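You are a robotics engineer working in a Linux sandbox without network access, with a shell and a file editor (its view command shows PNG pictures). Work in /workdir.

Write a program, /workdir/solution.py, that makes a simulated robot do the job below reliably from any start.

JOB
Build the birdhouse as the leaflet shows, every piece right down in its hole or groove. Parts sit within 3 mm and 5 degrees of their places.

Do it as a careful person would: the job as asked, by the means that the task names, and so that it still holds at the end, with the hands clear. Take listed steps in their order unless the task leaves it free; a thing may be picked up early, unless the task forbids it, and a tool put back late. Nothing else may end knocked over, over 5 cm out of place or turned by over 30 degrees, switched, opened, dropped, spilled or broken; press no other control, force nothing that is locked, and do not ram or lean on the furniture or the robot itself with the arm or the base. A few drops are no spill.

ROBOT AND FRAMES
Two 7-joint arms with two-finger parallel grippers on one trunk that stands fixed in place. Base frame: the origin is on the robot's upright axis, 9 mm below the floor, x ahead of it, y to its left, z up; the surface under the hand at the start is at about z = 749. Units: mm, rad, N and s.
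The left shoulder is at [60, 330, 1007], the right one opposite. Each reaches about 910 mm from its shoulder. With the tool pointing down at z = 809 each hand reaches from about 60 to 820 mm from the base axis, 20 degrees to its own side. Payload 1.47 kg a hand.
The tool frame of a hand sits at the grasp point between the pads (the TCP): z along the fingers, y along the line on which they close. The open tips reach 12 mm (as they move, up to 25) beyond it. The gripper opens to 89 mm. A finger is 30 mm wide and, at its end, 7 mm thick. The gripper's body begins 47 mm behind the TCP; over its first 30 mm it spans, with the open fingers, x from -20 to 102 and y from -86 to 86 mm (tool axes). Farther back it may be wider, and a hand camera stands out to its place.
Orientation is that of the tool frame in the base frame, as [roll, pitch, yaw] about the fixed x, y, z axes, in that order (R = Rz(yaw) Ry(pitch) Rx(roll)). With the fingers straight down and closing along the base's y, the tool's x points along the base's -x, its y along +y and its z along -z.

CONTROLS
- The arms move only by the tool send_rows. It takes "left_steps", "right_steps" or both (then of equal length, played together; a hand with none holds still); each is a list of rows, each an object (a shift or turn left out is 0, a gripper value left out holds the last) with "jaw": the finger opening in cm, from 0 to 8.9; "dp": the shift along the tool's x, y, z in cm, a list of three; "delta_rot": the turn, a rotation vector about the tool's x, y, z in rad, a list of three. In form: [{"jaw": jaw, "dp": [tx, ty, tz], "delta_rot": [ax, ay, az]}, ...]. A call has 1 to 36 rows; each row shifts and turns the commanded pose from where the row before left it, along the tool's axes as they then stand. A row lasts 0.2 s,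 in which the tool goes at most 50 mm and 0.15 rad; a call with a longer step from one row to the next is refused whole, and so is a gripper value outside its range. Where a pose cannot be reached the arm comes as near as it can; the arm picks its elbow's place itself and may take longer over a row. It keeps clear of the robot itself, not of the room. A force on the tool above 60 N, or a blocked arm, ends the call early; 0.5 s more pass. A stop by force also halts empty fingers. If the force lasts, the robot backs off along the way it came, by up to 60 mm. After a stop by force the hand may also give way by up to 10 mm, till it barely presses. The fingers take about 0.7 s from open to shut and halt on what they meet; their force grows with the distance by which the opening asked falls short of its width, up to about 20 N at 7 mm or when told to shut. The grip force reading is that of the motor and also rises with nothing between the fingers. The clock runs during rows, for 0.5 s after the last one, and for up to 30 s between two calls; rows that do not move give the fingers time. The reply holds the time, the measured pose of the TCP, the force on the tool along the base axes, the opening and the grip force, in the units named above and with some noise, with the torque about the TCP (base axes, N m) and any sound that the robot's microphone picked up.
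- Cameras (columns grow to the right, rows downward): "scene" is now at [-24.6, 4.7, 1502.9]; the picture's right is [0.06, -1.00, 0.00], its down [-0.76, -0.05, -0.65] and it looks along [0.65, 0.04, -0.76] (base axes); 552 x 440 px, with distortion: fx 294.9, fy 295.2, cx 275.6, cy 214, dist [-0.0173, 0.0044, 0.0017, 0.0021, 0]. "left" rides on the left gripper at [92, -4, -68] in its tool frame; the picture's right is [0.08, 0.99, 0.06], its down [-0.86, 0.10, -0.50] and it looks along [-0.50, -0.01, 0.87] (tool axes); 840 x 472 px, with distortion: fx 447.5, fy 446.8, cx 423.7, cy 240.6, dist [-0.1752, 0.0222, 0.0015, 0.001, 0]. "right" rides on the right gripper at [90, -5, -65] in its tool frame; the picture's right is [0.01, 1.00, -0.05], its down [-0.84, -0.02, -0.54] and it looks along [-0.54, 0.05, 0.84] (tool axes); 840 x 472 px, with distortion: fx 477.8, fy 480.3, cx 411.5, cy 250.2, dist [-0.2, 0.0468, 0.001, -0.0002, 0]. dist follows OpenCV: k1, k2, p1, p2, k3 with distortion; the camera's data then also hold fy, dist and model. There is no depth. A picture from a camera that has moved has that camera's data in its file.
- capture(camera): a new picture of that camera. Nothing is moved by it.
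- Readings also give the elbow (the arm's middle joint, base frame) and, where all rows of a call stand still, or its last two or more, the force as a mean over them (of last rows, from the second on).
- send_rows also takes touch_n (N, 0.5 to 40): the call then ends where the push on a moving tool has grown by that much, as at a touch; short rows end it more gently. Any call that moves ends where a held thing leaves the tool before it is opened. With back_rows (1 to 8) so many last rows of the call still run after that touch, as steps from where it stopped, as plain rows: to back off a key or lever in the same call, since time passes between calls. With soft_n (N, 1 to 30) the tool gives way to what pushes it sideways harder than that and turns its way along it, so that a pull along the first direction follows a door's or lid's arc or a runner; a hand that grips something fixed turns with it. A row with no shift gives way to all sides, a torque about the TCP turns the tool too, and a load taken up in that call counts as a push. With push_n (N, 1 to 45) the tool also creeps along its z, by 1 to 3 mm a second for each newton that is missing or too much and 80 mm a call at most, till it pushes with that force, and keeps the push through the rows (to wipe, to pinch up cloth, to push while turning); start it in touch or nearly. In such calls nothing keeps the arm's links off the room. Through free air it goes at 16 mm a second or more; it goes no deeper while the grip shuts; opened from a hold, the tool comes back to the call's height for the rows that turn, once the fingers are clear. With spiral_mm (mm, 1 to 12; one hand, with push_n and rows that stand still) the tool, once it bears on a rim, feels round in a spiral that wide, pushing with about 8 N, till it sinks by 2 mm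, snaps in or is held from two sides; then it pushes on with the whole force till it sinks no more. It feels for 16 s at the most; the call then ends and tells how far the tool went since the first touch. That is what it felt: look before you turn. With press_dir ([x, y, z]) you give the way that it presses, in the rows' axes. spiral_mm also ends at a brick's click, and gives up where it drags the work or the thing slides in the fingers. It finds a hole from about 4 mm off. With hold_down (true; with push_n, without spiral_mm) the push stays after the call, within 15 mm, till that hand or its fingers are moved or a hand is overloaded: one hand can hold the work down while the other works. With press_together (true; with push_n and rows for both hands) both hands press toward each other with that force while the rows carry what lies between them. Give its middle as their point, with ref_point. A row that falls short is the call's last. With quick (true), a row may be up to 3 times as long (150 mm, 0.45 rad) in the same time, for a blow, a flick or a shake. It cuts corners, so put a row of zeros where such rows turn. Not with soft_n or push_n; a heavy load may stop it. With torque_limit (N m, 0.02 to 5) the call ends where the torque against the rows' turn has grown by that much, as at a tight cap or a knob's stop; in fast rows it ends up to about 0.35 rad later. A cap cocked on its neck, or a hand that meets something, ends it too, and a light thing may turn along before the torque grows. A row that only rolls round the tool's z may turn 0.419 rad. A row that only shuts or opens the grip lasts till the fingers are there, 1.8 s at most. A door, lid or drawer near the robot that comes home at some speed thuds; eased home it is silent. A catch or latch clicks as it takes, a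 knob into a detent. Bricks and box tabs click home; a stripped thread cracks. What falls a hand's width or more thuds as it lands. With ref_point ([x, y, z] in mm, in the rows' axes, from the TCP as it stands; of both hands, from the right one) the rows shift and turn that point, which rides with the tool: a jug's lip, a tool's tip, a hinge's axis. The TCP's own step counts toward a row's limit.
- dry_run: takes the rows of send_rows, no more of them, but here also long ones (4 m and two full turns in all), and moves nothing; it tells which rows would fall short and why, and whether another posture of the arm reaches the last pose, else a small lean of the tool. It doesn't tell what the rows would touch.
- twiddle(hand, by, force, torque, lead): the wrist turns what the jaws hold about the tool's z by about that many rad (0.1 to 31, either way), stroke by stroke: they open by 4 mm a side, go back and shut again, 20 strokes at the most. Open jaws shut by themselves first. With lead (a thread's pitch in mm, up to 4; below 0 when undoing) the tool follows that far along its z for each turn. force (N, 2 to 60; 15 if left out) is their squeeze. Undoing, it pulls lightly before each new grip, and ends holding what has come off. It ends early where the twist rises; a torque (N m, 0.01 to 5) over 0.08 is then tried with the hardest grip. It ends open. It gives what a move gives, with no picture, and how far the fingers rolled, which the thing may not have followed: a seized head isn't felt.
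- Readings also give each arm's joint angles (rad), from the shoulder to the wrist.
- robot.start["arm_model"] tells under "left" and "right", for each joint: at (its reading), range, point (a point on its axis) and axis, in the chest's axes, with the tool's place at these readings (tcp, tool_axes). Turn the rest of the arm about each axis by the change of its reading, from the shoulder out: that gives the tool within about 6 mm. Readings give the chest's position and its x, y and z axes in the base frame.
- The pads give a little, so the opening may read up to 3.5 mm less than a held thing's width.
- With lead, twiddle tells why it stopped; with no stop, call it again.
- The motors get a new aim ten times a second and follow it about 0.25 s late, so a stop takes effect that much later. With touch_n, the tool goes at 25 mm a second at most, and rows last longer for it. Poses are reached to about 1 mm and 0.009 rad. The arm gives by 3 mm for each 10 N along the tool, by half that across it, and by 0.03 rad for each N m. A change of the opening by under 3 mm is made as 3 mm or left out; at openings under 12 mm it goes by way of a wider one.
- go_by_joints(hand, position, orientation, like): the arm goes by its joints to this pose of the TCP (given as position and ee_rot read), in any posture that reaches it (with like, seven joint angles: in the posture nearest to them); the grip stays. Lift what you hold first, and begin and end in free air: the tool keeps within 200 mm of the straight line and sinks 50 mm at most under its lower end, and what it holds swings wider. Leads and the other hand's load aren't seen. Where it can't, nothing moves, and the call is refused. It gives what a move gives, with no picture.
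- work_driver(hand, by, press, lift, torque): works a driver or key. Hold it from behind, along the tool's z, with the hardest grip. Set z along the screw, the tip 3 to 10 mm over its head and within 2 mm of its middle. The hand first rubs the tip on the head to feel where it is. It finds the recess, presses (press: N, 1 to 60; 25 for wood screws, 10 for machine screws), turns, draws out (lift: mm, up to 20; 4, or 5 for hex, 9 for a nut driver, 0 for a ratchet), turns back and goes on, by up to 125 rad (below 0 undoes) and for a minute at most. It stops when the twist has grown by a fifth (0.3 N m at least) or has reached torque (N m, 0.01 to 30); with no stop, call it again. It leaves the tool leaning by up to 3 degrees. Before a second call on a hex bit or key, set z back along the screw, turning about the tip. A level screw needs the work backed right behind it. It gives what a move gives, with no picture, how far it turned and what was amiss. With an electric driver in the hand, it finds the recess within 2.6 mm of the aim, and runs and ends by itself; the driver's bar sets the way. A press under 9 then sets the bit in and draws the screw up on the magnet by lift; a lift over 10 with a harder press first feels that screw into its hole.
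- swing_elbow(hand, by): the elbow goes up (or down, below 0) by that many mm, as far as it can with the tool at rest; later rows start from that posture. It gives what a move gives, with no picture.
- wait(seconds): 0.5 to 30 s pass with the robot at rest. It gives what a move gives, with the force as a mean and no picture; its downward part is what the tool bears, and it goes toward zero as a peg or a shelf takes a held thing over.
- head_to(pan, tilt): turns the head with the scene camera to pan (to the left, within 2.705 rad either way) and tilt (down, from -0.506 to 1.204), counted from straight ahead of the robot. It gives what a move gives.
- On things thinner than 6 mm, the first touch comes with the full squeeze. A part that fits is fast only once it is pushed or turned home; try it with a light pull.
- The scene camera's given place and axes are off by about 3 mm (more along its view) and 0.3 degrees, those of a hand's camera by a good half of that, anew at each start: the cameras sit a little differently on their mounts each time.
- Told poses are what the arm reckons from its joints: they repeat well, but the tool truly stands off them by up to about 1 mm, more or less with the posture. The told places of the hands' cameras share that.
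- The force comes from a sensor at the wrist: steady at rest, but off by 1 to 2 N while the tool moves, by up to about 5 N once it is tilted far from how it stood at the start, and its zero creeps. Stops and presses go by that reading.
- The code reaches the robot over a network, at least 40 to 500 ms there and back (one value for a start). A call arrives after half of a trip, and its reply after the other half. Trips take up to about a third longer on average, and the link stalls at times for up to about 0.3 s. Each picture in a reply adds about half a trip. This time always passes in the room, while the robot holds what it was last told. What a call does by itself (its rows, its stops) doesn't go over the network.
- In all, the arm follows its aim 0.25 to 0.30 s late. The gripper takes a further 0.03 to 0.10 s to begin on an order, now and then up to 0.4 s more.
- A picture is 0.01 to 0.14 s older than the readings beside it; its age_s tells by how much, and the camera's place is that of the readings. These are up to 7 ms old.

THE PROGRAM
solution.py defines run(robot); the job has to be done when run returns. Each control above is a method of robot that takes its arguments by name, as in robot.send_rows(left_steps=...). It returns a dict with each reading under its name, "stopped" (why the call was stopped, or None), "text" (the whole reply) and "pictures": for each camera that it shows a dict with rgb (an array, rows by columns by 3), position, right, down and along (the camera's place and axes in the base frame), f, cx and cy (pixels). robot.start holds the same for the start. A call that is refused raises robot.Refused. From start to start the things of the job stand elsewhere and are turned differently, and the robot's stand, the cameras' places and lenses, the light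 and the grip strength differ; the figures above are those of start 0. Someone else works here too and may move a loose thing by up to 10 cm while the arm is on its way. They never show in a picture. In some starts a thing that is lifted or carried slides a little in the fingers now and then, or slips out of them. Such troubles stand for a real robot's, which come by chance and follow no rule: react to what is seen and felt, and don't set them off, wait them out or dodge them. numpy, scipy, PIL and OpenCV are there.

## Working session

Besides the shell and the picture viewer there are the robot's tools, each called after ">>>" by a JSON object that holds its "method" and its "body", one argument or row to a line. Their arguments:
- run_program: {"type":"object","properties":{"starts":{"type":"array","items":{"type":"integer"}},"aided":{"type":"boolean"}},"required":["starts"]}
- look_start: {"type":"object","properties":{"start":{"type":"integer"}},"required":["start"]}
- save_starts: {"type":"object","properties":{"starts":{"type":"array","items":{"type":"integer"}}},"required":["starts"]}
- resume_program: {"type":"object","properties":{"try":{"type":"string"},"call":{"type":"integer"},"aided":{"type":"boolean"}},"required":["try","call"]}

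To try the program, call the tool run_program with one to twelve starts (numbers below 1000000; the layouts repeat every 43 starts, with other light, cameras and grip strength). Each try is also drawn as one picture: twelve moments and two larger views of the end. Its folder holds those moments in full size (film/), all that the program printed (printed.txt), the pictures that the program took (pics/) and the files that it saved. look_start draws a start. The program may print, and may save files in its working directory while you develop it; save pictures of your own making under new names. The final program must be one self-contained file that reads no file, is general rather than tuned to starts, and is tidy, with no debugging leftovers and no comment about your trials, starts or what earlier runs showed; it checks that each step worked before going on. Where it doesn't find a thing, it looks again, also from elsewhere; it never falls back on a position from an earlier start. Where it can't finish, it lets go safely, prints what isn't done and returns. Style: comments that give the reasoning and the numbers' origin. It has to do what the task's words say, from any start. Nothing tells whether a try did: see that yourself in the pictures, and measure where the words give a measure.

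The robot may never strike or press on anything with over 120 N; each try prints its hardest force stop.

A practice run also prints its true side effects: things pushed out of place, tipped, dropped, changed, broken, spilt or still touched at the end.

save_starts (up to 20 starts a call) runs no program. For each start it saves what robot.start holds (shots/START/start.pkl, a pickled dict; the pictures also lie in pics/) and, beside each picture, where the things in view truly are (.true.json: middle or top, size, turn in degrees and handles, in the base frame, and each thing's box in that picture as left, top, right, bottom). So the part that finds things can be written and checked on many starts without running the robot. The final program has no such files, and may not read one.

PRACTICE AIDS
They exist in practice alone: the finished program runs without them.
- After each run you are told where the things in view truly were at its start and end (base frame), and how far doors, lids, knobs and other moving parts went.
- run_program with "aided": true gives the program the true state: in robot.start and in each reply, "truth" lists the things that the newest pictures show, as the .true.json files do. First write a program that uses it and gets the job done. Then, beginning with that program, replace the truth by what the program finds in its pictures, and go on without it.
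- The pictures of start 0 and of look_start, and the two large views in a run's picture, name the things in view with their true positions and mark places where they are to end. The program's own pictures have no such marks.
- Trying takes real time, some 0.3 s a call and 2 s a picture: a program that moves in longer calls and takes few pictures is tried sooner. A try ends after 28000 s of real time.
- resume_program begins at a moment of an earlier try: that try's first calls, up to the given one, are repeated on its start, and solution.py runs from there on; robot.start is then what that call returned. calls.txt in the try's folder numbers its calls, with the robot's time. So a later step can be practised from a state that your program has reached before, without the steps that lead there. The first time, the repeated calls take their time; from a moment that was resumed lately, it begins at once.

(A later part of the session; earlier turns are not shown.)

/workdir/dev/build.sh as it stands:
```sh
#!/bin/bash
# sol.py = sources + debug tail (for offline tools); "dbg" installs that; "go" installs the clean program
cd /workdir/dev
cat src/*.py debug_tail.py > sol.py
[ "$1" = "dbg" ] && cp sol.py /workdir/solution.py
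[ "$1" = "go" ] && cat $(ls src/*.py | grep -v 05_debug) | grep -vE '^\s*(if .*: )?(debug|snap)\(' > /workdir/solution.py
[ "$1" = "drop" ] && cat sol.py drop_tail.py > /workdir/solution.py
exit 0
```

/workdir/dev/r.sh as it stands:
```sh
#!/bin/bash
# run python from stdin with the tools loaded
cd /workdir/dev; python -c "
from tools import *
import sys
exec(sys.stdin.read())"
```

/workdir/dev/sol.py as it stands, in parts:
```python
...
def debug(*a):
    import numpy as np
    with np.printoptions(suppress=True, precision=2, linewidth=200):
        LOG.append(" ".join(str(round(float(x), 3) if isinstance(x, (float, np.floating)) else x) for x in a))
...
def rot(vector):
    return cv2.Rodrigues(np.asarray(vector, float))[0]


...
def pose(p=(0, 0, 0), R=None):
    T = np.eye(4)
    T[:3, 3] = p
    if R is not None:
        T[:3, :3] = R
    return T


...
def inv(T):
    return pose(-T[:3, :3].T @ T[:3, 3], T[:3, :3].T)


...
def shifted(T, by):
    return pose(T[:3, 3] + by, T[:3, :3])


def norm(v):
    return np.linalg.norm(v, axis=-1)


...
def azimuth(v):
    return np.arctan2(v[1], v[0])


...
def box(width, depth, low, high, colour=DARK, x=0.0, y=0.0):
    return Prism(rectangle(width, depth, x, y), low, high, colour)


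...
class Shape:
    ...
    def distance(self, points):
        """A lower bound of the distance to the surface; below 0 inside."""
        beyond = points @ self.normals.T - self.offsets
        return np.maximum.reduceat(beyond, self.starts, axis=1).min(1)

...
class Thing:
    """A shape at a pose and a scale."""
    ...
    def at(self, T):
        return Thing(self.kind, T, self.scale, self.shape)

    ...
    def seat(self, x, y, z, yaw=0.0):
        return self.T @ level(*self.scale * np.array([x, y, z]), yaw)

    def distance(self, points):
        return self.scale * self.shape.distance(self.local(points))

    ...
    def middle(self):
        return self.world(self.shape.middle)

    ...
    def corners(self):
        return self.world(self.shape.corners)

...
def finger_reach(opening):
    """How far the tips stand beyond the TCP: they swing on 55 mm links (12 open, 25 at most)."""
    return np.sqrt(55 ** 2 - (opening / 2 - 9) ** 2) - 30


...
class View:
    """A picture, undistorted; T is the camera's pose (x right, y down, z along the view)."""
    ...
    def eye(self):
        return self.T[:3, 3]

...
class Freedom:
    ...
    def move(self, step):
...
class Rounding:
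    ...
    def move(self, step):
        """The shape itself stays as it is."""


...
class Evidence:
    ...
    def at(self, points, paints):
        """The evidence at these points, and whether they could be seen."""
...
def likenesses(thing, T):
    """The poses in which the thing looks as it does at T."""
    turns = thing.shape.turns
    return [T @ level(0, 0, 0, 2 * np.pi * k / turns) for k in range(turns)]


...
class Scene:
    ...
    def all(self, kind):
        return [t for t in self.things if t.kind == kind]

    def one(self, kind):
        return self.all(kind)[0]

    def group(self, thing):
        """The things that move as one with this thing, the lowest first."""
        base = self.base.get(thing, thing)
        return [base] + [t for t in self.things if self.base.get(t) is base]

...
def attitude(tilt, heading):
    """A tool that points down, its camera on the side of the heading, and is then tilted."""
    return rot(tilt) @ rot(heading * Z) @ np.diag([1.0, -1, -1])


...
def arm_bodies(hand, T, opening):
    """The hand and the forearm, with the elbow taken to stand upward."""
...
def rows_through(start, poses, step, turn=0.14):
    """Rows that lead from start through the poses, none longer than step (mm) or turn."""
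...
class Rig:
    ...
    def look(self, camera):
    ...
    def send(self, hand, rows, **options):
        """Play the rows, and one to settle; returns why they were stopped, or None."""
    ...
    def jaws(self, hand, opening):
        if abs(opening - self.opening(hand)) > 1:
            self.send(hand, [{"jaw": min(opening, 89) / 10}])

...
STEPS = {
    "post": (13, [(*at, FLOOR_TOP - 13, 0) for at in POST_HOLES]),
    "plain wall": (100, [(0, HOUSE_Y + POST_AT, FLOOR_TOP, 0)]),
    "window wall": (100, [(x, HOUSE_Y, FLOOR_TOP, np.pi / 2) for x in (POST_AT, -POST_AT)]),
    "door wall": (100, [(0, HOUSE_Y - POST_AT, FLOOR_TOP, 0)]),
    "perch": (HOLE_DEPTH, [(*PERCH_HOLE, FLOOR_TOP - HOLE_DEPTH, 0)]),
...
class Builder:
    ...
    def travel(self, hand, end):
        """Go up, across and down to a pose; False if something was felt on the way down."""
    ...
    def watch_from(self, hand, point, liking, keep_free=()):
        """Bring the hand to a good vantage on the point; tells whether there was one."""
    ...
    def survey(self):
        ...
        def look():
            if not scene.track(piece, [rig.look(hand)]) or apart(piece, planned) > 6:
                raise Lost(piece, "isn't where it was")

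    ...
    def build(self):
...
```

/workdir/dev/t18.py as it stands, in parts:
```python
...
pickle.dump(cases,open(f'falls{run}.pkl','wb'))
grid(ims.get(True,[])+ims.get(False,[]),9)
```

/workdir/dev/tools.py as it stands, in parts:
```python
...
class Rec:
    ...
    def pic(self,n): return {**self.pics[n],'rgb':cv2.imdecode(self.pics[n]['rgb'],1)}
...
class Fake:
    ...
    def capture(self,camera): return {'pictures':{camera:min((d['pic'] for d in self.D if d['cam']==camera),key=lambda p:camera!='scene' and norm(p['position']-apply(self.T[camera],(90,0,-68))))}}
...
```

View /workdir/dev/a.png

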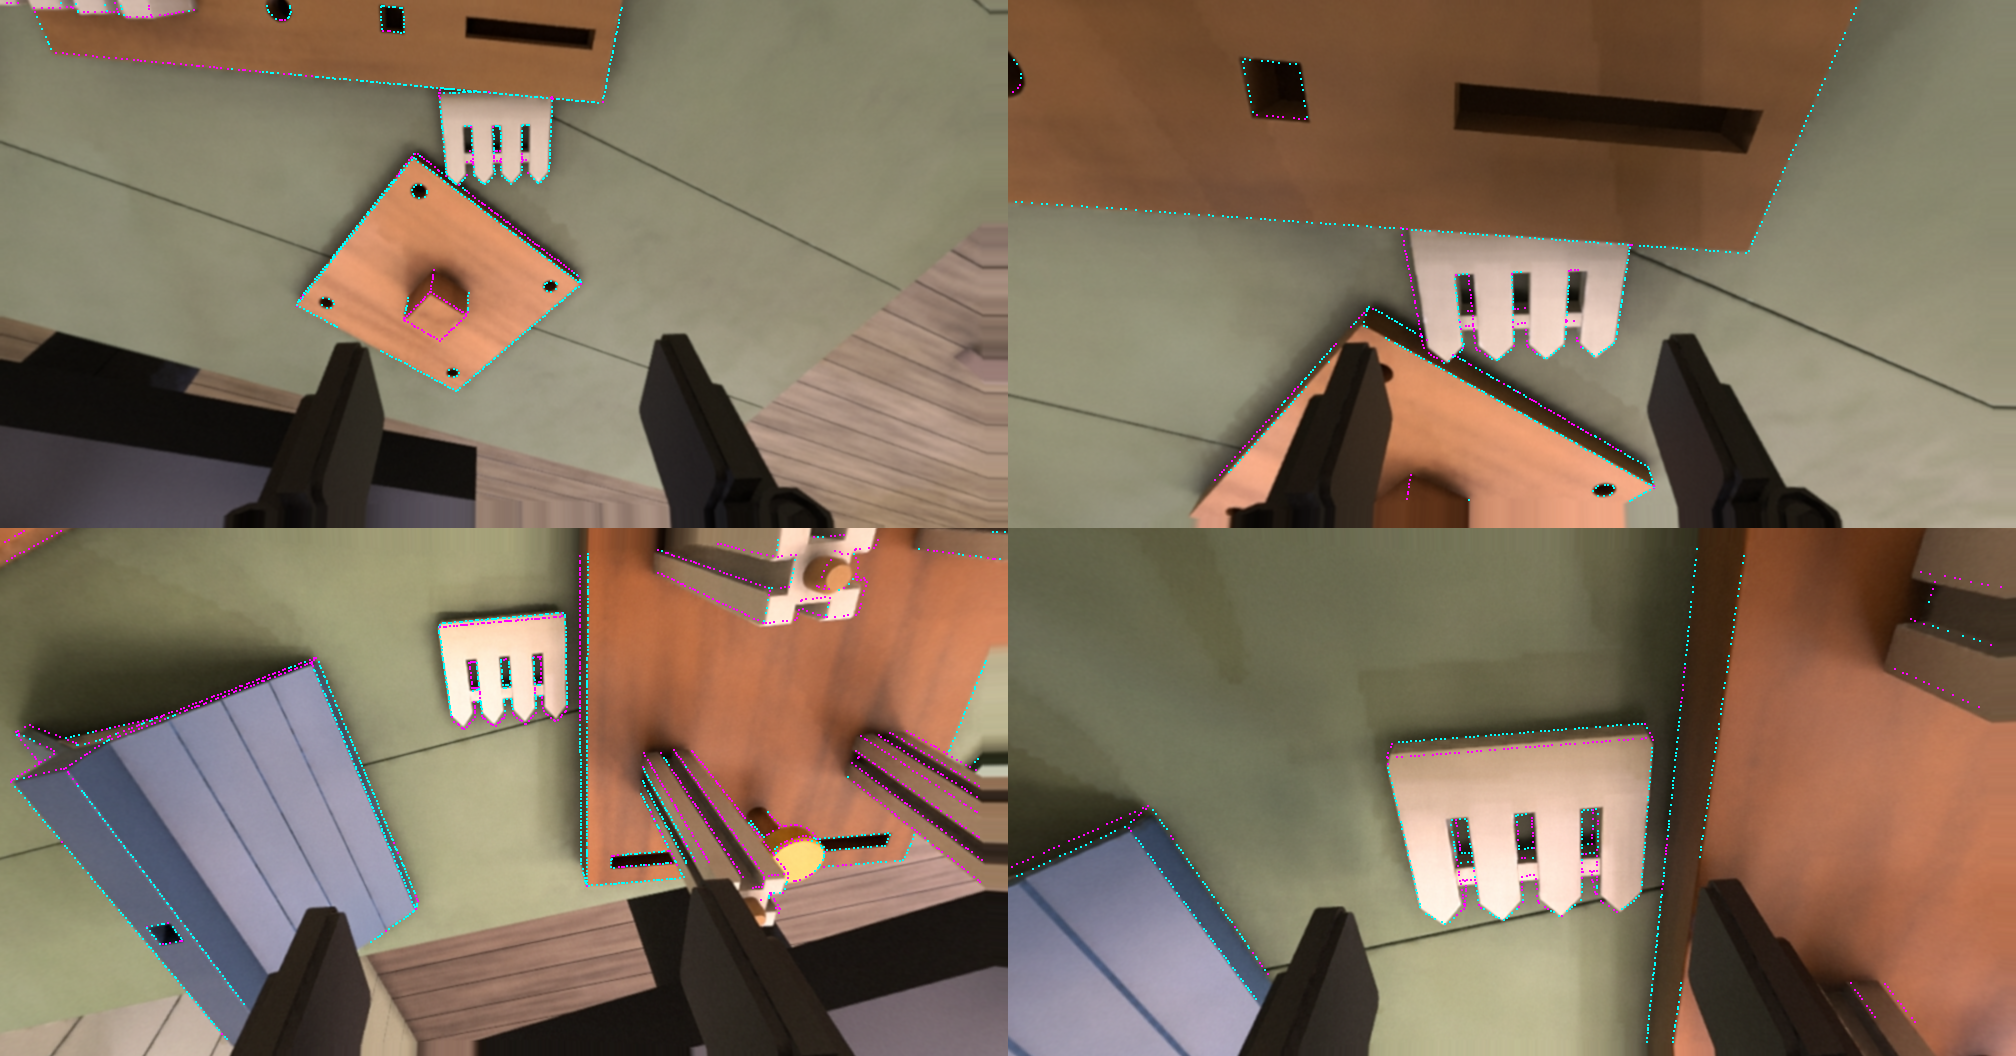

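```bash
cd /workdir/dev; sed -i 's/zoom=230,crop=\[Thing(.ceiling.,pose(c),1.3)\]/zoom=280,crop=[Thing("ceiling",pose(c),1.7)]/; s/^grid(ims.get(True,\[\])+ims.get(False,\[\]),9)/grid(ims.get(sys.argv[2]=="w",[]) if len(sys.argv)>2 else ims.get(True,[])+ims.get(False,[]),7)/' t18.py; python t18.py 016 w | grep wall | cut -c1-110
```

```text
0 21 plain wall #80 4 true ([615.0, 237.0], 58, 6) err 172 tilt 0 SKIP the plain wall isn't to
1 21 window wall #94 1 true ([410.0, 100.0], 15, 90) err 1 tilt 90 plan 1.036 ('left', np.float
2 21 window wall #144 4 true ([624.0, 221.0], 69, 21) err 253 tilt 0 SKIP the window wall isn't t
3 21 door wall #210 4 true ([675.0, 345.0], 58, 0) err 103 tilt 0 SKIP the door wall isn't to 
6 22 plain wall #54 1 true ([561.0, -201.0], 26, 90) err 0 tilt 90 SKIP no hand can bring the p
7 22 window wall #68 1 true ([433.0, -248.0], 3, 90) err 1 tilt 89 plan 0.074 ('right', np.floa
8 22 window wall #82 1 true ([553.0, -232.0], 31, 90) err 1 tilt 90 SKIP no hand can bring the w
12 23 plain wall #53 1 true ([333.0, -181.0], 5, 90) err 1 tilt 90 SKIP no hand can bring the p
13 23 window wall #97 4 true ([593.0, -328.0], 60, 0) err 102 tilt 1 SKIP the window wall isn't t
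14 23 door wall #155 1 true ([613.0, -279.0], 72, 90) err 1 tilt 90 SKIP no hand can bring the d
17 24 plain wall #78 4 true ([733.0, 390.0], 56, 6) err 144 tilt 0 SKIP the plain wall isn't to
18 24 window wall #91 1 true ([680.0, 147.0], 42, 65) err 1 tilt 65 plan 2.892 ('left', np.float
19 24 window wall #103 1 true ([765.0, 281.0], 23, 112) err 1 tilt 112 SKIP no hand can bring the w
20 24 door wall #157 4 true ([659.0, 252.0], 63, 9) err 136 tilt 0 SKIP the door wall isn't to 
23 25 plain wall #52 1 true ([442.0, 524.0], 4, 90) err 1 tilt 90 SKIP no hand can bring the p
24 25 window wall #66 1 true ([671.0, 253.0], 31, 90) err 1 tilt 89 plan 0.106 ('left', np.float
25 25 window wall #78 1 true ([597.0, 293.0], 24, 107) err 0 tilt 107 SKIP no hand can bring the w
26 25 door wall #134 4 true ([577.0, 276.0], 26, 104) err 221 tilt 0 SKIP the door wall isn't to 
31 26 plain wall #63 1 true ([381.0, -251.0], 57, 90) err 3 tilt 0 plan 0.049 ('right', np.floa
32 26 window wall #87 1 true ([432.0, 49.0], 70, 15) err 1 tilt 15 plan 3.052 ('left', np.float
33 26 window wall #145 1 true ([447.0, -238.0], 24, 101) err 1 tilt 100 SKIP no hand can bring the w
34 26 door wall #158 1 true ([568.0, -11.0], 17, 102) err 1 tilt 102 SKIP no hand can bring the d
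38 27 plain wall #52 1 true ([764.0, 5.0], 3, 90) err 1 tilt 91 SKIP no hand can bring the p
39 27 window wall #66 1 true ([649.0, 98.0], 3, 90) err 1 tilt 89 plan 0.873 ('left', np.float
40 27 window wall #115 4 true ([682.0, 137.0], 23, 71) err 199 tilt 0 SKIP the window wall isn't t
41 27 door wall #191 4 true ([769.0, 249.0], 55, 6) err 156 tilt 0 SKIP the door wall isn't to 
```

View /workdir/dev/a.png

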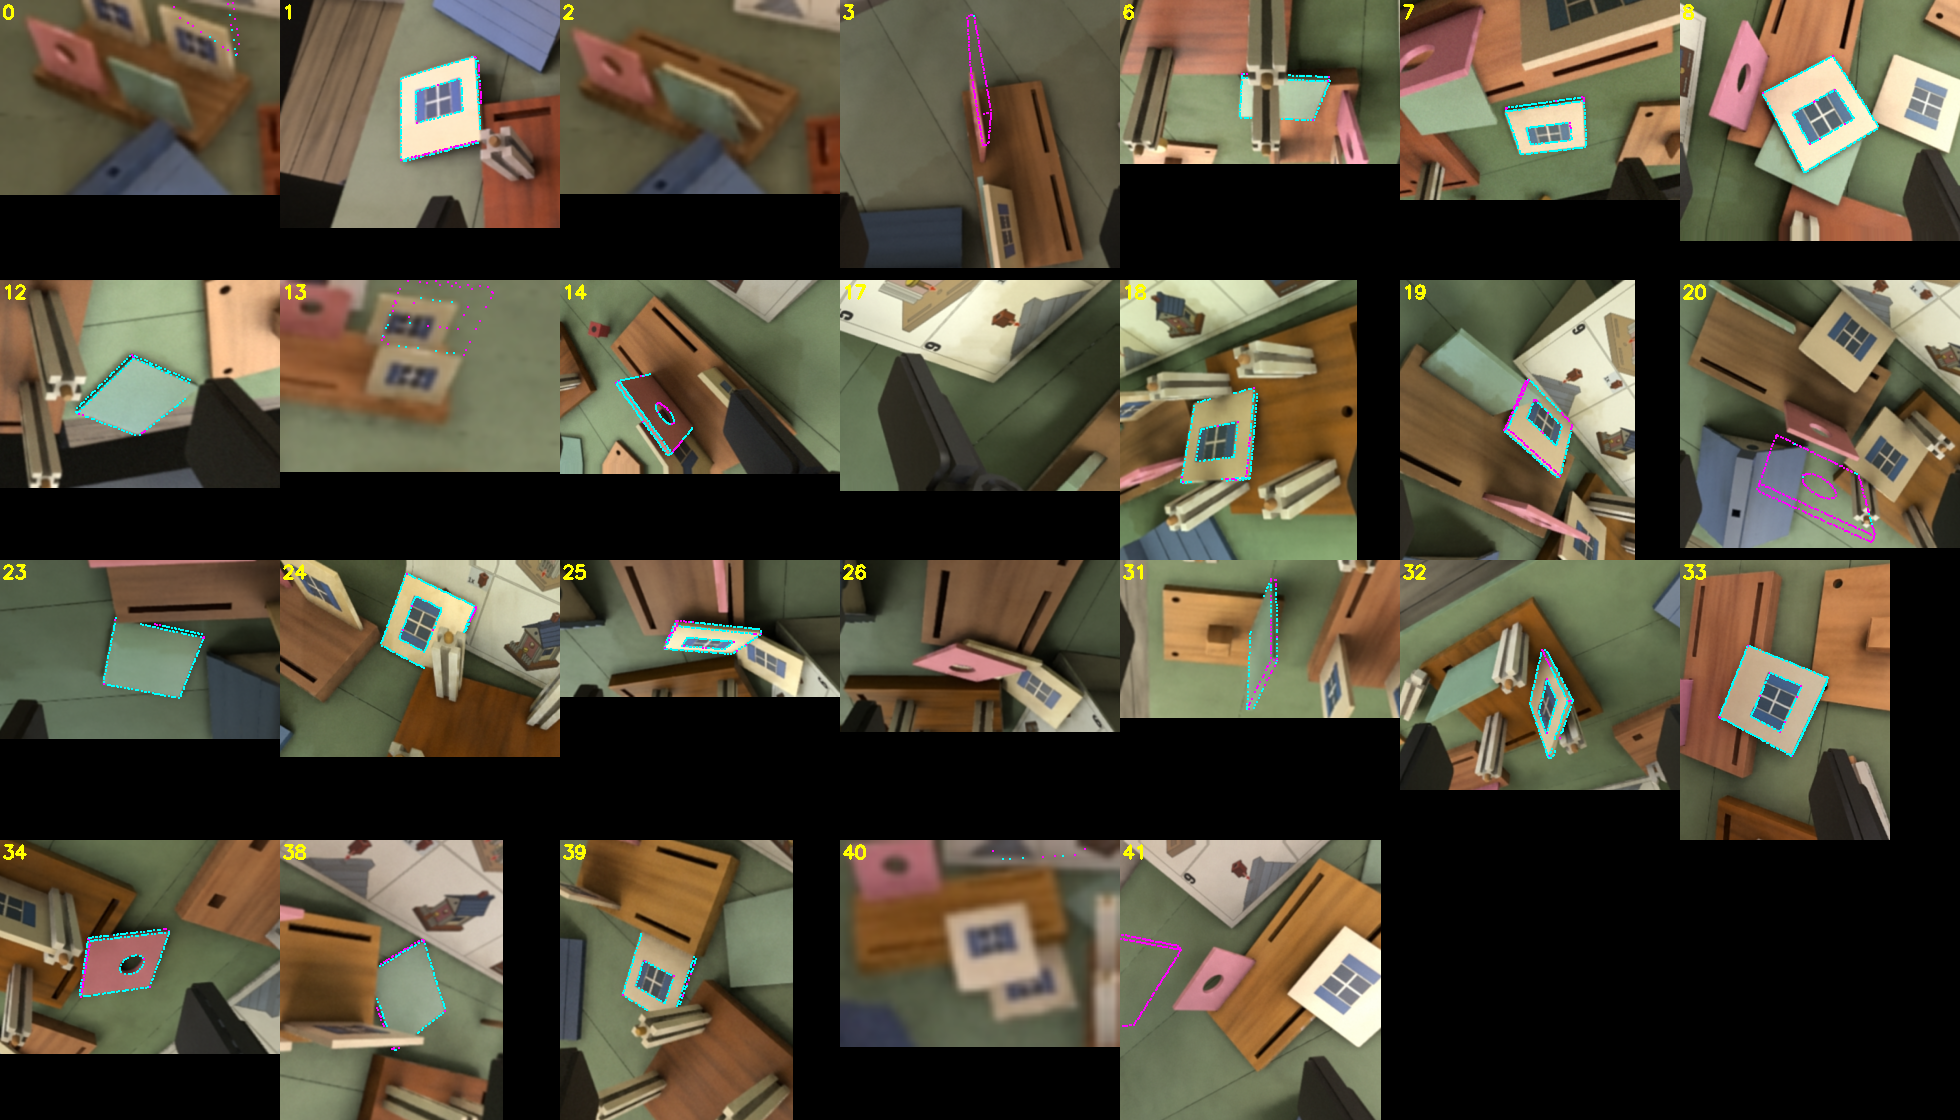

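```bash
cd /workdir/dev; cat src/05_debug.py; sed -n 1,75p src/30_views.py; grep -n "def " src/30_views.py; grep -n -A14 "def settle_mounts" src/30_views.py; head -5 /workdir/runs/016_start22/calls.txt; ./r.sh <<'E'
for s,sn in ((22,68),(25,52),(23,53),(27,52)):
    r=Rec(s,'016');n=[i for i,l in enumerate(r.log) if l.endswith('#%d'%sn)][0]
    k=[i for i,c in enumerate(r.calls) if c[3]<=n][-1];print(s,k,len(r.calls),r.calls[k][0],r.calls[k][2].get('time'),len(open(r.dir+'/calls.txt').readlines()),Counter(c[0] for c in r.calls))
E
```

```text
LOG, SNAPS = [], []
def debug(*a):
    import numpy as np
    with np.printoptions(suppress=True, precision=2, linewidth=200):
        LOG.append(" ".join(str(round(float(x), 3) if isinstance(x, (float, np.floating)) else x) for x in a))
def snap(tag, scene, views):
    import numpy as np
    def pack(t):
        return (t.kind, t.T.copy(), t.scale, None if t.kind in SHAPES else t.shape.made)
    if LOG: LOG[-1] += " #%d" % len(SNAPS)
    SNAPS.append(dict(tag=tag, z=scene.z, scale=scene.scale, tints=dict(scene.tints), table=(scene.table.T, scene.table.shape.high), things=[pack(t) for t in scene.things],
                      base={scene.things.index(a): scene.things.index(b) for a, b in scene.base.items()},
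                      views=[(v.number, v.camera, v.T.copy(), v.tool, [pack(t) for t in v.hands], v.first) for v in views]))
# ----------------------------------------------------------------------------------------------
# Pictures, and the fit of shapes to their edges
# ----------------------------------------------------------------------------------------------

FINEST = 0.4  # mm: the edges are rounded by about this, so finer pixels are taken together


def hidden(eye, points, things, owner=None):
    """Which points can't be seen from eye. Things other than the owner count 0.6 mm larger."""
    out = np.zeros(len(points), bool)
    rays = unit(points - eye)
    for thing in things:
        to = thing.middle - eye
        near = ~out & (to @ to - np.maximum(rays @ to, 0) ** 2 < (thing.radius + 1) ** 2)
        if near.any():
            grow = -0.1 if thing is owner else 1.5 if thing.kind == "hand" else 0.6
            entries = thing.shape.entries(thing.local(eye), thing.local(points[near]), grow)
            out[near] = entries.min(1) < 1
    return out


def tints(rgb):
    """For each pixel: log R/G, log G/B and log G."""
    return np.log(np.maximum(rgb, 0) + 8) @ np.array([[1, 0, 0], [-1, 1, 1], [0, -1, 0]], "f")


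class View:
    """A picture, undistorted; T is the camera's pose (x right, y down, z along the view)."""

    def __init__(self, picture, camera, correction, tool=None, hands=()):
        self.camera, self.tool, self.hands = camera, tool, list(hands)
        axes = np.array([picture["right"], picture["down"], picture["along"]]).T
        self.told = pose(picture["position"], Rotation.from_matrix(axes).as_matrix())
        self.T = self.told @ correction
        self.f = float(picture["f"])
        height, width = picture["rgb"].shape[:2]
        lens = np.array([[self.f, 0, picture["cx"]], [0, picture.get("fy", self.f), picture["cy"]],
                         [0, 0, 1]])
        self.size = np.array([int(1.2 * width), int(1.12 * height)])  # room for the barrel
        self.centre = np.round(self.size / 2) + lens[:2, 2] % 1
        ideal = np.array([[self.f, 0, self.centre[0]], [0, self.f, self.centre[1]], [0, 0, 1]])
        u, v = cv2.initUndistortRectifyMap(lens, np.array(picture.get("dist", np.zeros(5)), float),
                                           None, ideal, tuple(self.size), cv2.CV_32FC1)
        self.valid = (u > 2) & (v > 2) & (u < width - 3) & (v < height - 3)
        smooth = cv2.GaussianBlur(picture["rgb"].astype(np.uint16) * 128, (0, 0), 0.6)
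        self.fine = cv2.remap(smooth, u, v, cv2.INTER_CUBIC, borderMode=cv2.BORDER_REPLICATE)

    @property
    def eye(self):
        return self.T[:3, 3]

    def project(self, points):
        c = (points - self.eye) @ self.T[:3, :3]
        depth = np.maximum(c[..., 2], 1.0)
        return self.f * c[..., :2] / depth[..., None] + self.centre, depth

    def shows(self, pixels):
        u, v = np.moveaxis(np.clip(np.round(pixels), 0, self.size - 1).astype(int), -1, 0)
        return self.valid[v, u] & (pixels > 2).all(-1) & (pixels < self.size - 3).all(-1)

    def sample(self, pixels):
        flat = pixels.reshape(len(pixels), -1, 2).astype(np.float32)
        out = cv2.remap(self.fine, flat, None, cv2.INTER_LINEAR, borderMode=cv2.BORDER_REPLICATE)
        return out.reshape(pixels.shape[:-1] + (3,)) / np.float32(128)


def visible_edges(thing, view, others, spacing):
    """Samples of the edges in sight, spacing pixels apart: place, direction, outward, weight."""
    p, d, n1, n2 = thing.shape.edge_samples()
    to_eye = thing.local(view.eye) - p
    far = norm(to_eye)
    c1, c2, lengthwise = ((v * to_eye).sum(1) / far for v in (n1, n2, d))
    bend = (n1 * n2).sum(1)
    outline = c1 * c2 < 0
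    # A crease is fainter than an outline, merges with it on a face seen edge-on, and doesn't
8:def hidden(eye, points, things, owner=None):
22:def tints(rgb):
30:    def __init__(self, picture, camera, correction, tool=None, hands=()):
49:    def eye(self):
52:    def project(self, points):
57:    def shows(self, pixels):
61:    def sample(self, pixels):
67:def visible_edges(thing, view, others, spacing):
94:    def __init__(self, thing, view, others, reach, spacing):
124:    def support(self):
129:def measure_edges(things, views, others, reach, spacing):
134:def edge_support(things, views, others):
147:    def __init__(self, members, frames, spread):
154:    def jacobian(self, edges):
164:    def move(self, step):
182:    def __init__(self, thing, view):
185:    def jacobian(self, edges):
189:    def move(self, step):
193:def on_table(things, shift, turn, rise=0.0, tilt=0.0, growth=0.0):
198:def arm_errors(views):
204:def mount_errors(views):
214:def settle_mounts(views):
225:def solve_edges(edges, freedoms, reach, guesses):
252:def fit(things, views, others, freedoms, reach, guesses=16):
214:def settle_mounts(views):
215-    """Give all views of a camera their mean correction, and return it for each camera."""
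216-    mounts = {}
217-    for camera in {v.camera for v in views}:
218-        own = [inv(v.told) @ v.T for v in views if v.camera == camera]
219-        mounts[camera] = pose(np.mean(own, 0)[:3, 3], rot(np.mean([rotvec(T) for T in own], 0)))
220-    for view in views:
221-        view.T = view.told @ mounts[view.camera]
222-    return mounts
223-
224-
225-def solve_edges(edges, freedoms, reach, guesses):
226-    """The corrections that best lay the samples on picture edges, from several first guesses.
227-
228-    Each sample is drawn softly to its candidates, within a width that shrinks to a pixel."""
1 3.5 s go_by_joints
2 6.9 s go_by_joints
3 8.1 s head_to
4 9.7 s send_rows
5 9.8 s capture
22 271 1037 capture None 1037 Counter({'send_rows': 554, 'capture': 260, 'dry_run': 141, 'go_by_joints': 81, 'head_to': 1})
25 225 990 capture None 990 Counter({'send_rows': 539, 'capture': 232, 'dry_run': 155, 'go_by_joints': 63, 'head_to': 1})
23 220 1014 capture None 1014 Counter({'send_rows': 544, 'capture': 238, 'dry_run': 154, 'go_by_joints': 77, 'head_to': 1})
27 217 1096 capture None 1096 Counter({'send_rows': 588, 'capture': 265, 'dry_run': 167, 'go_by_joints': 75, 'head_to': 1})
```

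```bash
cd /workdir/dev; cat > mkres.py <<'E'
# mkres.py run:start:snap ... -> resume.pkl with the builder's state just after that snapshot; prints the call numbers
from tools import *
import sys
R=pickle.load(open('resume.pkl','rb')) if os.path.exists('resume.pkl') else {}
for a in sys.argv[1:]:
    run,s,sn=a.split(':');sn=int(sn);r=Rec(s,run)
    n=[i for i,l in enumerate(r.log) if '#%d'%sn in l.split()][0]
    k=[i for i,c in enumerate(r.calls) if c[3]<=n and c[0] in('send_rows','go_by_joints') and not isinstance(c[2],str)][-1];o=r.calls[k][2]
    mounts,lenses={},{}
    for d in r.snaps[:sn+1][::-1]+r.snaps[sn+1:]:
        for num,c,T,tool,h,T0 in d['views']:
            if c not in mounts:
                if d['tag']=='survey': T0=T
                v=View(r.pic(num),c,np.eye(4));mounts[c]=inv(v.told)@T0
                if tool is not None: lenses[c]=inv(tool)@T0
    lines=open(r.dir+'/calls.txt').readlines();num=int(lines[k-len(r.calls)].split()[0])
    R[a]=dict(time=o['time'],at=np.r_[o['left_position'],o['right_position'],o['left_joint angles']],snap=r.snaps[sn],mounts=mounts,lenses=lenses)
    print(a,'try',r.dir.split('/')[-1],'call',num,lines[k-len(r.calls)].strip(),o['time'])
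pickle.dump(R,open('resume.pkl','wb'))
E
cat > resume_tail.py <<'E'
# practice only: take the builder's state over from an earlier try
_survey = Builder.survey
def _resume(self):
    o = self.robot.start
    if o["time"] < 1: return _survey(self)
    R = pickle.load(open("/workdir/dev/resume.pkl", "rb"))
    key = min(R, key=lambda k: abs(R[k]["time"] - o["time"]) + 10 * norm(R[k]["at"] - np.r_[o["left_position"], o["right_position"], o["left_joint angles"]]))
    r = R[key]; d = r["snap"]; S = self.scene; debug("RESUMED", key, o["time"], r["time"])
    S.z, S.scale, S.tints = d["z"], d["scale"], d["tints"]; S.table = Thing("table", d["table"][0], 1, Shape([box(*2 * d["table"][1][:2], 0, S.z)]))
    S.things = [Thing(*x[:3]) for x in d["things"]]; S.base = {S.things[a]: S.things[b] for a, b in d["base"].items()}
    self.rig.mounts.update(r["mounts"]); self.rig.lenses = r["lenses"]; F = S.one("floor")
    for t in S.group(F)[1:]:
        self.seats[t] = inv(F.T) @ min((like for p in STEPS[t.kind][1] for like in likenesses(t, F.seat(*p))), key=lambda T: norm(t.at(T).corners - t.corners).max())
    S.things = [t for t in S.things if t in S.base or t.corners[:, 2].min() < S.z + 60]
    self.resumed = True
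Builder.survey = _resume
E
cat >> build.sh <<'E'
E
sed -i 's|^exit 0|[ "$1" = "exp" ] \&\& cat sol.py resume_tail.py $2 > /workdir/solution.py\nexit 0|' build.sh
python mkres.py 016:22:68 016:25:52 016:23:53 016:27:52
cat > e1.py <<'E'
def _b(self):
    self.survey(); S = self.scene; rig = self.rig; h = "right"
    w = min(S.all("window wall"), key=lambda t: t.middle[2]); rack = S.one("wall rack")
    def truth(tag):
        o = self.robot.capture(camera="scene"); tr = o["truth"] + self.robot.capture(camera=h)["truth"]
        a = min((t for t in tr if "window" in t["name"]), key=lambda t: t["centre"][2]); b = [t for t in tr if "wall block" in t["name"]]
        print(tag, a["centre"], a["yaw"], a["tilt"], b and (b[0]["centre"], b[0]["yaw"]), "tool", rig.tool(h)[:3, 3].round(1), rig.reading[h + "_contact_force"], rig.reading["stopped"])
    n = rack.T[:3, 1] * np.sign((rack.middle - w.middle) @ rack.T[:3, 1])
    print("n", n, "gap", rack.distance(w.middle[None]), S.z, S.scale)
    self.watch_from("left", w.middle, lambda c: 3 * abs(c[:3, 2] @ n), arm_bodies(h, pose(w.middle + 60 * Z, attitude(0 * Z, -1)), 60))
    ax = max([s * w.T[:3, i] for i in (0, 2) for s in (1, -1)], key=lambda a: a @ n)
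    R = attitude(0 * Z, azimuth(ax) - np.pi / 2)
    self.travel(h, pose(w.middle + 60 * Z, R)); rig.jaws(h, 60)
    self.move(h, [pose(w.middle + (8 + finger_reach(60)) * Z, R)], 10)
    truth("before")
    self.move(h, [shifted(rig.tool(h), -10 * Z)], 1, touch_n=3); truth("touch")
    def drag(d, yaw, f):
        T = rig.tool(h); E = pose(T[:3, 3] + d, rot(yaw * Z) @ T[:3, :3])
        rig.send(h, rows_through(T, [E], 4, 0.06), push_n=f); truth("drag %s %s %s" % (np.round(d), yaw, f))
    drag(-30 * n, 0, 4); drag(0 * n, 0.4, 4); drag(0 * n, -0.4, 4); drag(30 * n, 0.3, 4); drag(-30 * n, -0.3, 4); drag(30 * n, 0, 12)
    print(rig.reading["text"][:600])
    rig.look("left")
    self.move(h, [shifted(rig.tool(h), 30 * Z)], 10); rig.jaws(h, 0)
    self.move(h, [shifted(rig.tool(h), -40 * Z)], 1.5, touch_n=3); truth("touch")
    drag(-30 * n, 0.3, 4); drag(30 * n, -0.3, 4); rig.look("left")
    self.move(h, [shifted(rig.tool(h), 30 * Z)], 10)
Builder.build = _b
E
./build.sh exp e1.py
```

```text
016:22:68 try 016_start22 call 271 271 525.5 s send_rows 525.5
016:25:52 try 016_start25 call 225 225 416.6 s send_rows 416.6
016:23:53 try 016_start23 call 220 220 421.4 s send_rows 421.4
016:27:52 try 016_start27 call 217 217 450.5 s send_rows 450.5
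```

>>> {"method": "resume_program", "body": {
  "try": "016_start22",
  "call": 271,
  "aided": true
}}

```text
start 22: the program ran to its end; ended at 596 s after 52 calls; force stops 0; side effects: house wall was dropped, not set down; picture: runs/017_start22/film.png
truly, at the start (base frame, mm): birdhouse floor middle [515.0, -49.0, 753.0], turned -107.0 degrees; grooved corner post middle [690.0, 327.0, 809.0], turned 90.0 degrees; grooved corner post middle [690.0, 265.0, 809.0], turned 90.0 degrees; grooved corner post middle [689.0, 204.0, 809.0], turned 90.0 degrees; grooved corner post middle [689.0, 143.0, 809.0], turned 90.0 degrees; pink door wall middle [623.0, -254.0, 798.0], turned 77.0 degrees; cream window wall middle [595.0, -369.0, 798.0], turned 77.0 degrees; green plain wall middle [542.0, -234.0, 798.0], turned 77.0 degrees; cream window wall middle [514.0, -350.0, 798.0], turned 77.0 degrees; picket fence middle [611.0, 319.0, 776.0], turned 90.0 degrees; picket fence middle [610.0, 152.0, 776.0], turned 90.0 degrees; yellow perch middle [389.0, -230.0, 769.0], turned 155.0 degrees; pine ceiling board middle [325.0, -375.0, 758.0], turned -32.0 degrees; blue roof middle [429.0, 266.0, 783.0], turned -98.0 degrees; red chimney middle [338.0, -40.0, 763.0], turned 127.0 degrees; wall block middle [568.0, -302.0, 754.0], turned -103.0 degrees
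truly, at the end (base frame, mm): birdhouse floor middle [513.0, -49.0, 753.0], turned -107.0 degrees; grooved corner post middle [503.0, 7.0, 807.0], turned 73.0 degrees; grooved corner post middle [472.0, -90.0, 807.0], turned 163.0 degrees; grooved corner post middle [600.0, -24.0, 807.0], turned 163.0 degrees; grooved corner post middle [569.0, -121.0, 807.0], turned 73.0 degrees; pink door wall middle [627.0, -255.0, 798.0], turned 77.0 degrees; cream window wall middle [595.0, -369.0, 798.0], turned 77.0 degrees; green plain wall middle [561.0, -201.0, 768.0], turned -113.0 degrees; cream window wall middle [447.0, -255.0, 745.0], turned 65.0 degrees; picket fence middle [611.0, 319.0, 776.0], turned 90.0 degrees; picket fence middle [610.0, 152.0, 776.0], turned 90.0 degrees; yellow perch middle [260.0, -123.0, 752.0], turned -2.0 degrees; pine ceiling board middle [325.0, -375.0, 758.0], turned -32.0 degrees; blue roof middle [429.0, 266.0, 783.0], turned -98.0 degrees; red chimney middle [338.0, -40.0, 763.0], turned 127.0 degrees; wall block middle [568.0, -302.0, 754.0], turned -103.0 degrees
gap [88.06979099] 741.9183929367447 0.9269790347760879
before [433.0, -248.0, 745.0] 66.0 90 ([568.0, -302.0, 754.0], -103.0) tool [ 432.8 -248.7  774.3] [-0.1, 0.5, 0.1] None
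touch [434.0, -248.0, 745.0] 66.0 90 ([568.0, -302.0, 754.0], -103.0) tool [ 432.9 -248.6  769.9] [-0.6, 0.7, 0.8] stopped in row 9 (right hand): the force on the tool changed by as much as was asked; the commanded pose now lies on the row's line, as far along as the tool got
drag [-29.   7.   0.] 0 4 [406.0, -242.0, 745.0] 66.0 90 ([568.0, -302.0, 754.0], -103.0) tool [ 405.  -241.8  769.5] [1.3, -0.1, 3.4] None
drag [ 0. -0. -0.] 0.4 4 [406.0, -244.0, 745.0] 69.0 90 ([568.0, -302.0, 754.0], -103.0) tool [ 403.9 -241.3  769.6] [0.2, 1.1, 3.2] None
drag [ 0. -0. -0.] -0.4 4 [405.0, -243.0, 745.0] 67.0 90 ([568.0, -302.0, 754.0], -103.0) tool [ 403.4 -241.3  769.6] [-0.4, 1.2, 3.8] None
drag [29. -7. -0.] 0.3 4 [433.0, -250.0, 745.0] 84.0 90 ([568.0, -302.0, 754.0], -103.0) tool [ 432.2 -248.5  769.5] [-1.5, 0.4, 4.6] None
drag [-29.   7.   0.] -0.3 4 [406.0, -244.0, 745.0] 68.0 90 ([568.0, -302.0, 754.0], -103.0) tool [ 404.5 -242.2  769.5] [1.1, -0.2, 3.0] None
drag [29. -7. -0.] 0 12 [431.0, -248.0, 745.0] 68.0 90 ([568.0, -302.0, 754.0], -103.0) tool [ 434.5 -248.4  768.9] [-1.0, 1.3, 10.8] None
time: 572.9
left_position: [496.7, -41.2, 984.8]
left_ee_rot: [3.11, 0.375, 1.217]
left_contact_force: [0.2, 0.3, -0.7]
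left_wrist_torque: [-0.09, 0.05, -0.01]
left_opening: 88.8
left_gripper_force: 0.1
left_joint angles: [0.487, 0.244, 0.103, 1.745, 0.382, 1.061, 1.637]
left_elbow: [165.2, 268.0, 1279.1]
right_position: [434.5, -248.4, 768.9]
right_ee_rot: [-3.138, 0.0, -1.993]
right_contact_force: [-1.0, 1.3, 10.8]
right_wrist_torque: [-0.08, 0.12, 0.03]
right_opening: 60.8
right_gripper_force: 4.0
right_joint angles: [0.08, 0.127, 0.127, 2.569, -0.042, 0.442, 2.239]
right_elbow: [147.9, -31
touch [445.0, -254.0, 745.0] 69.0 90 ([568.0, -302.0, 754.0], -103.0) tool [ 433.3 -249.2  773. ] [-0.2, 0.4, 0.1] stopped in row 3 (right hand): the force on the tool changed by as much as was asked; the commanded pose now lies on the row's line, as far along as the tool got
drag [-29.   7.   0.] 0.3 4 [421.0, -246.0, 745.0] 78.0 90 ([568.0, -302.0, 754.0], -103.0) tool [ 404.7 -242.5  772.9] [1.0, -0.4, 4.0] None
drag [29. -7. -0.] -0.3 4 [447.0, -255.0, 745.0] 65.0 90 ([568.0, -302.0, 754.0], -103.0) tool [ 432.6 -249.   772.8] [-2.3, -0.2, 5.7] None
The birdhouse is built.
cpu 1 pics 24 calls 52
```

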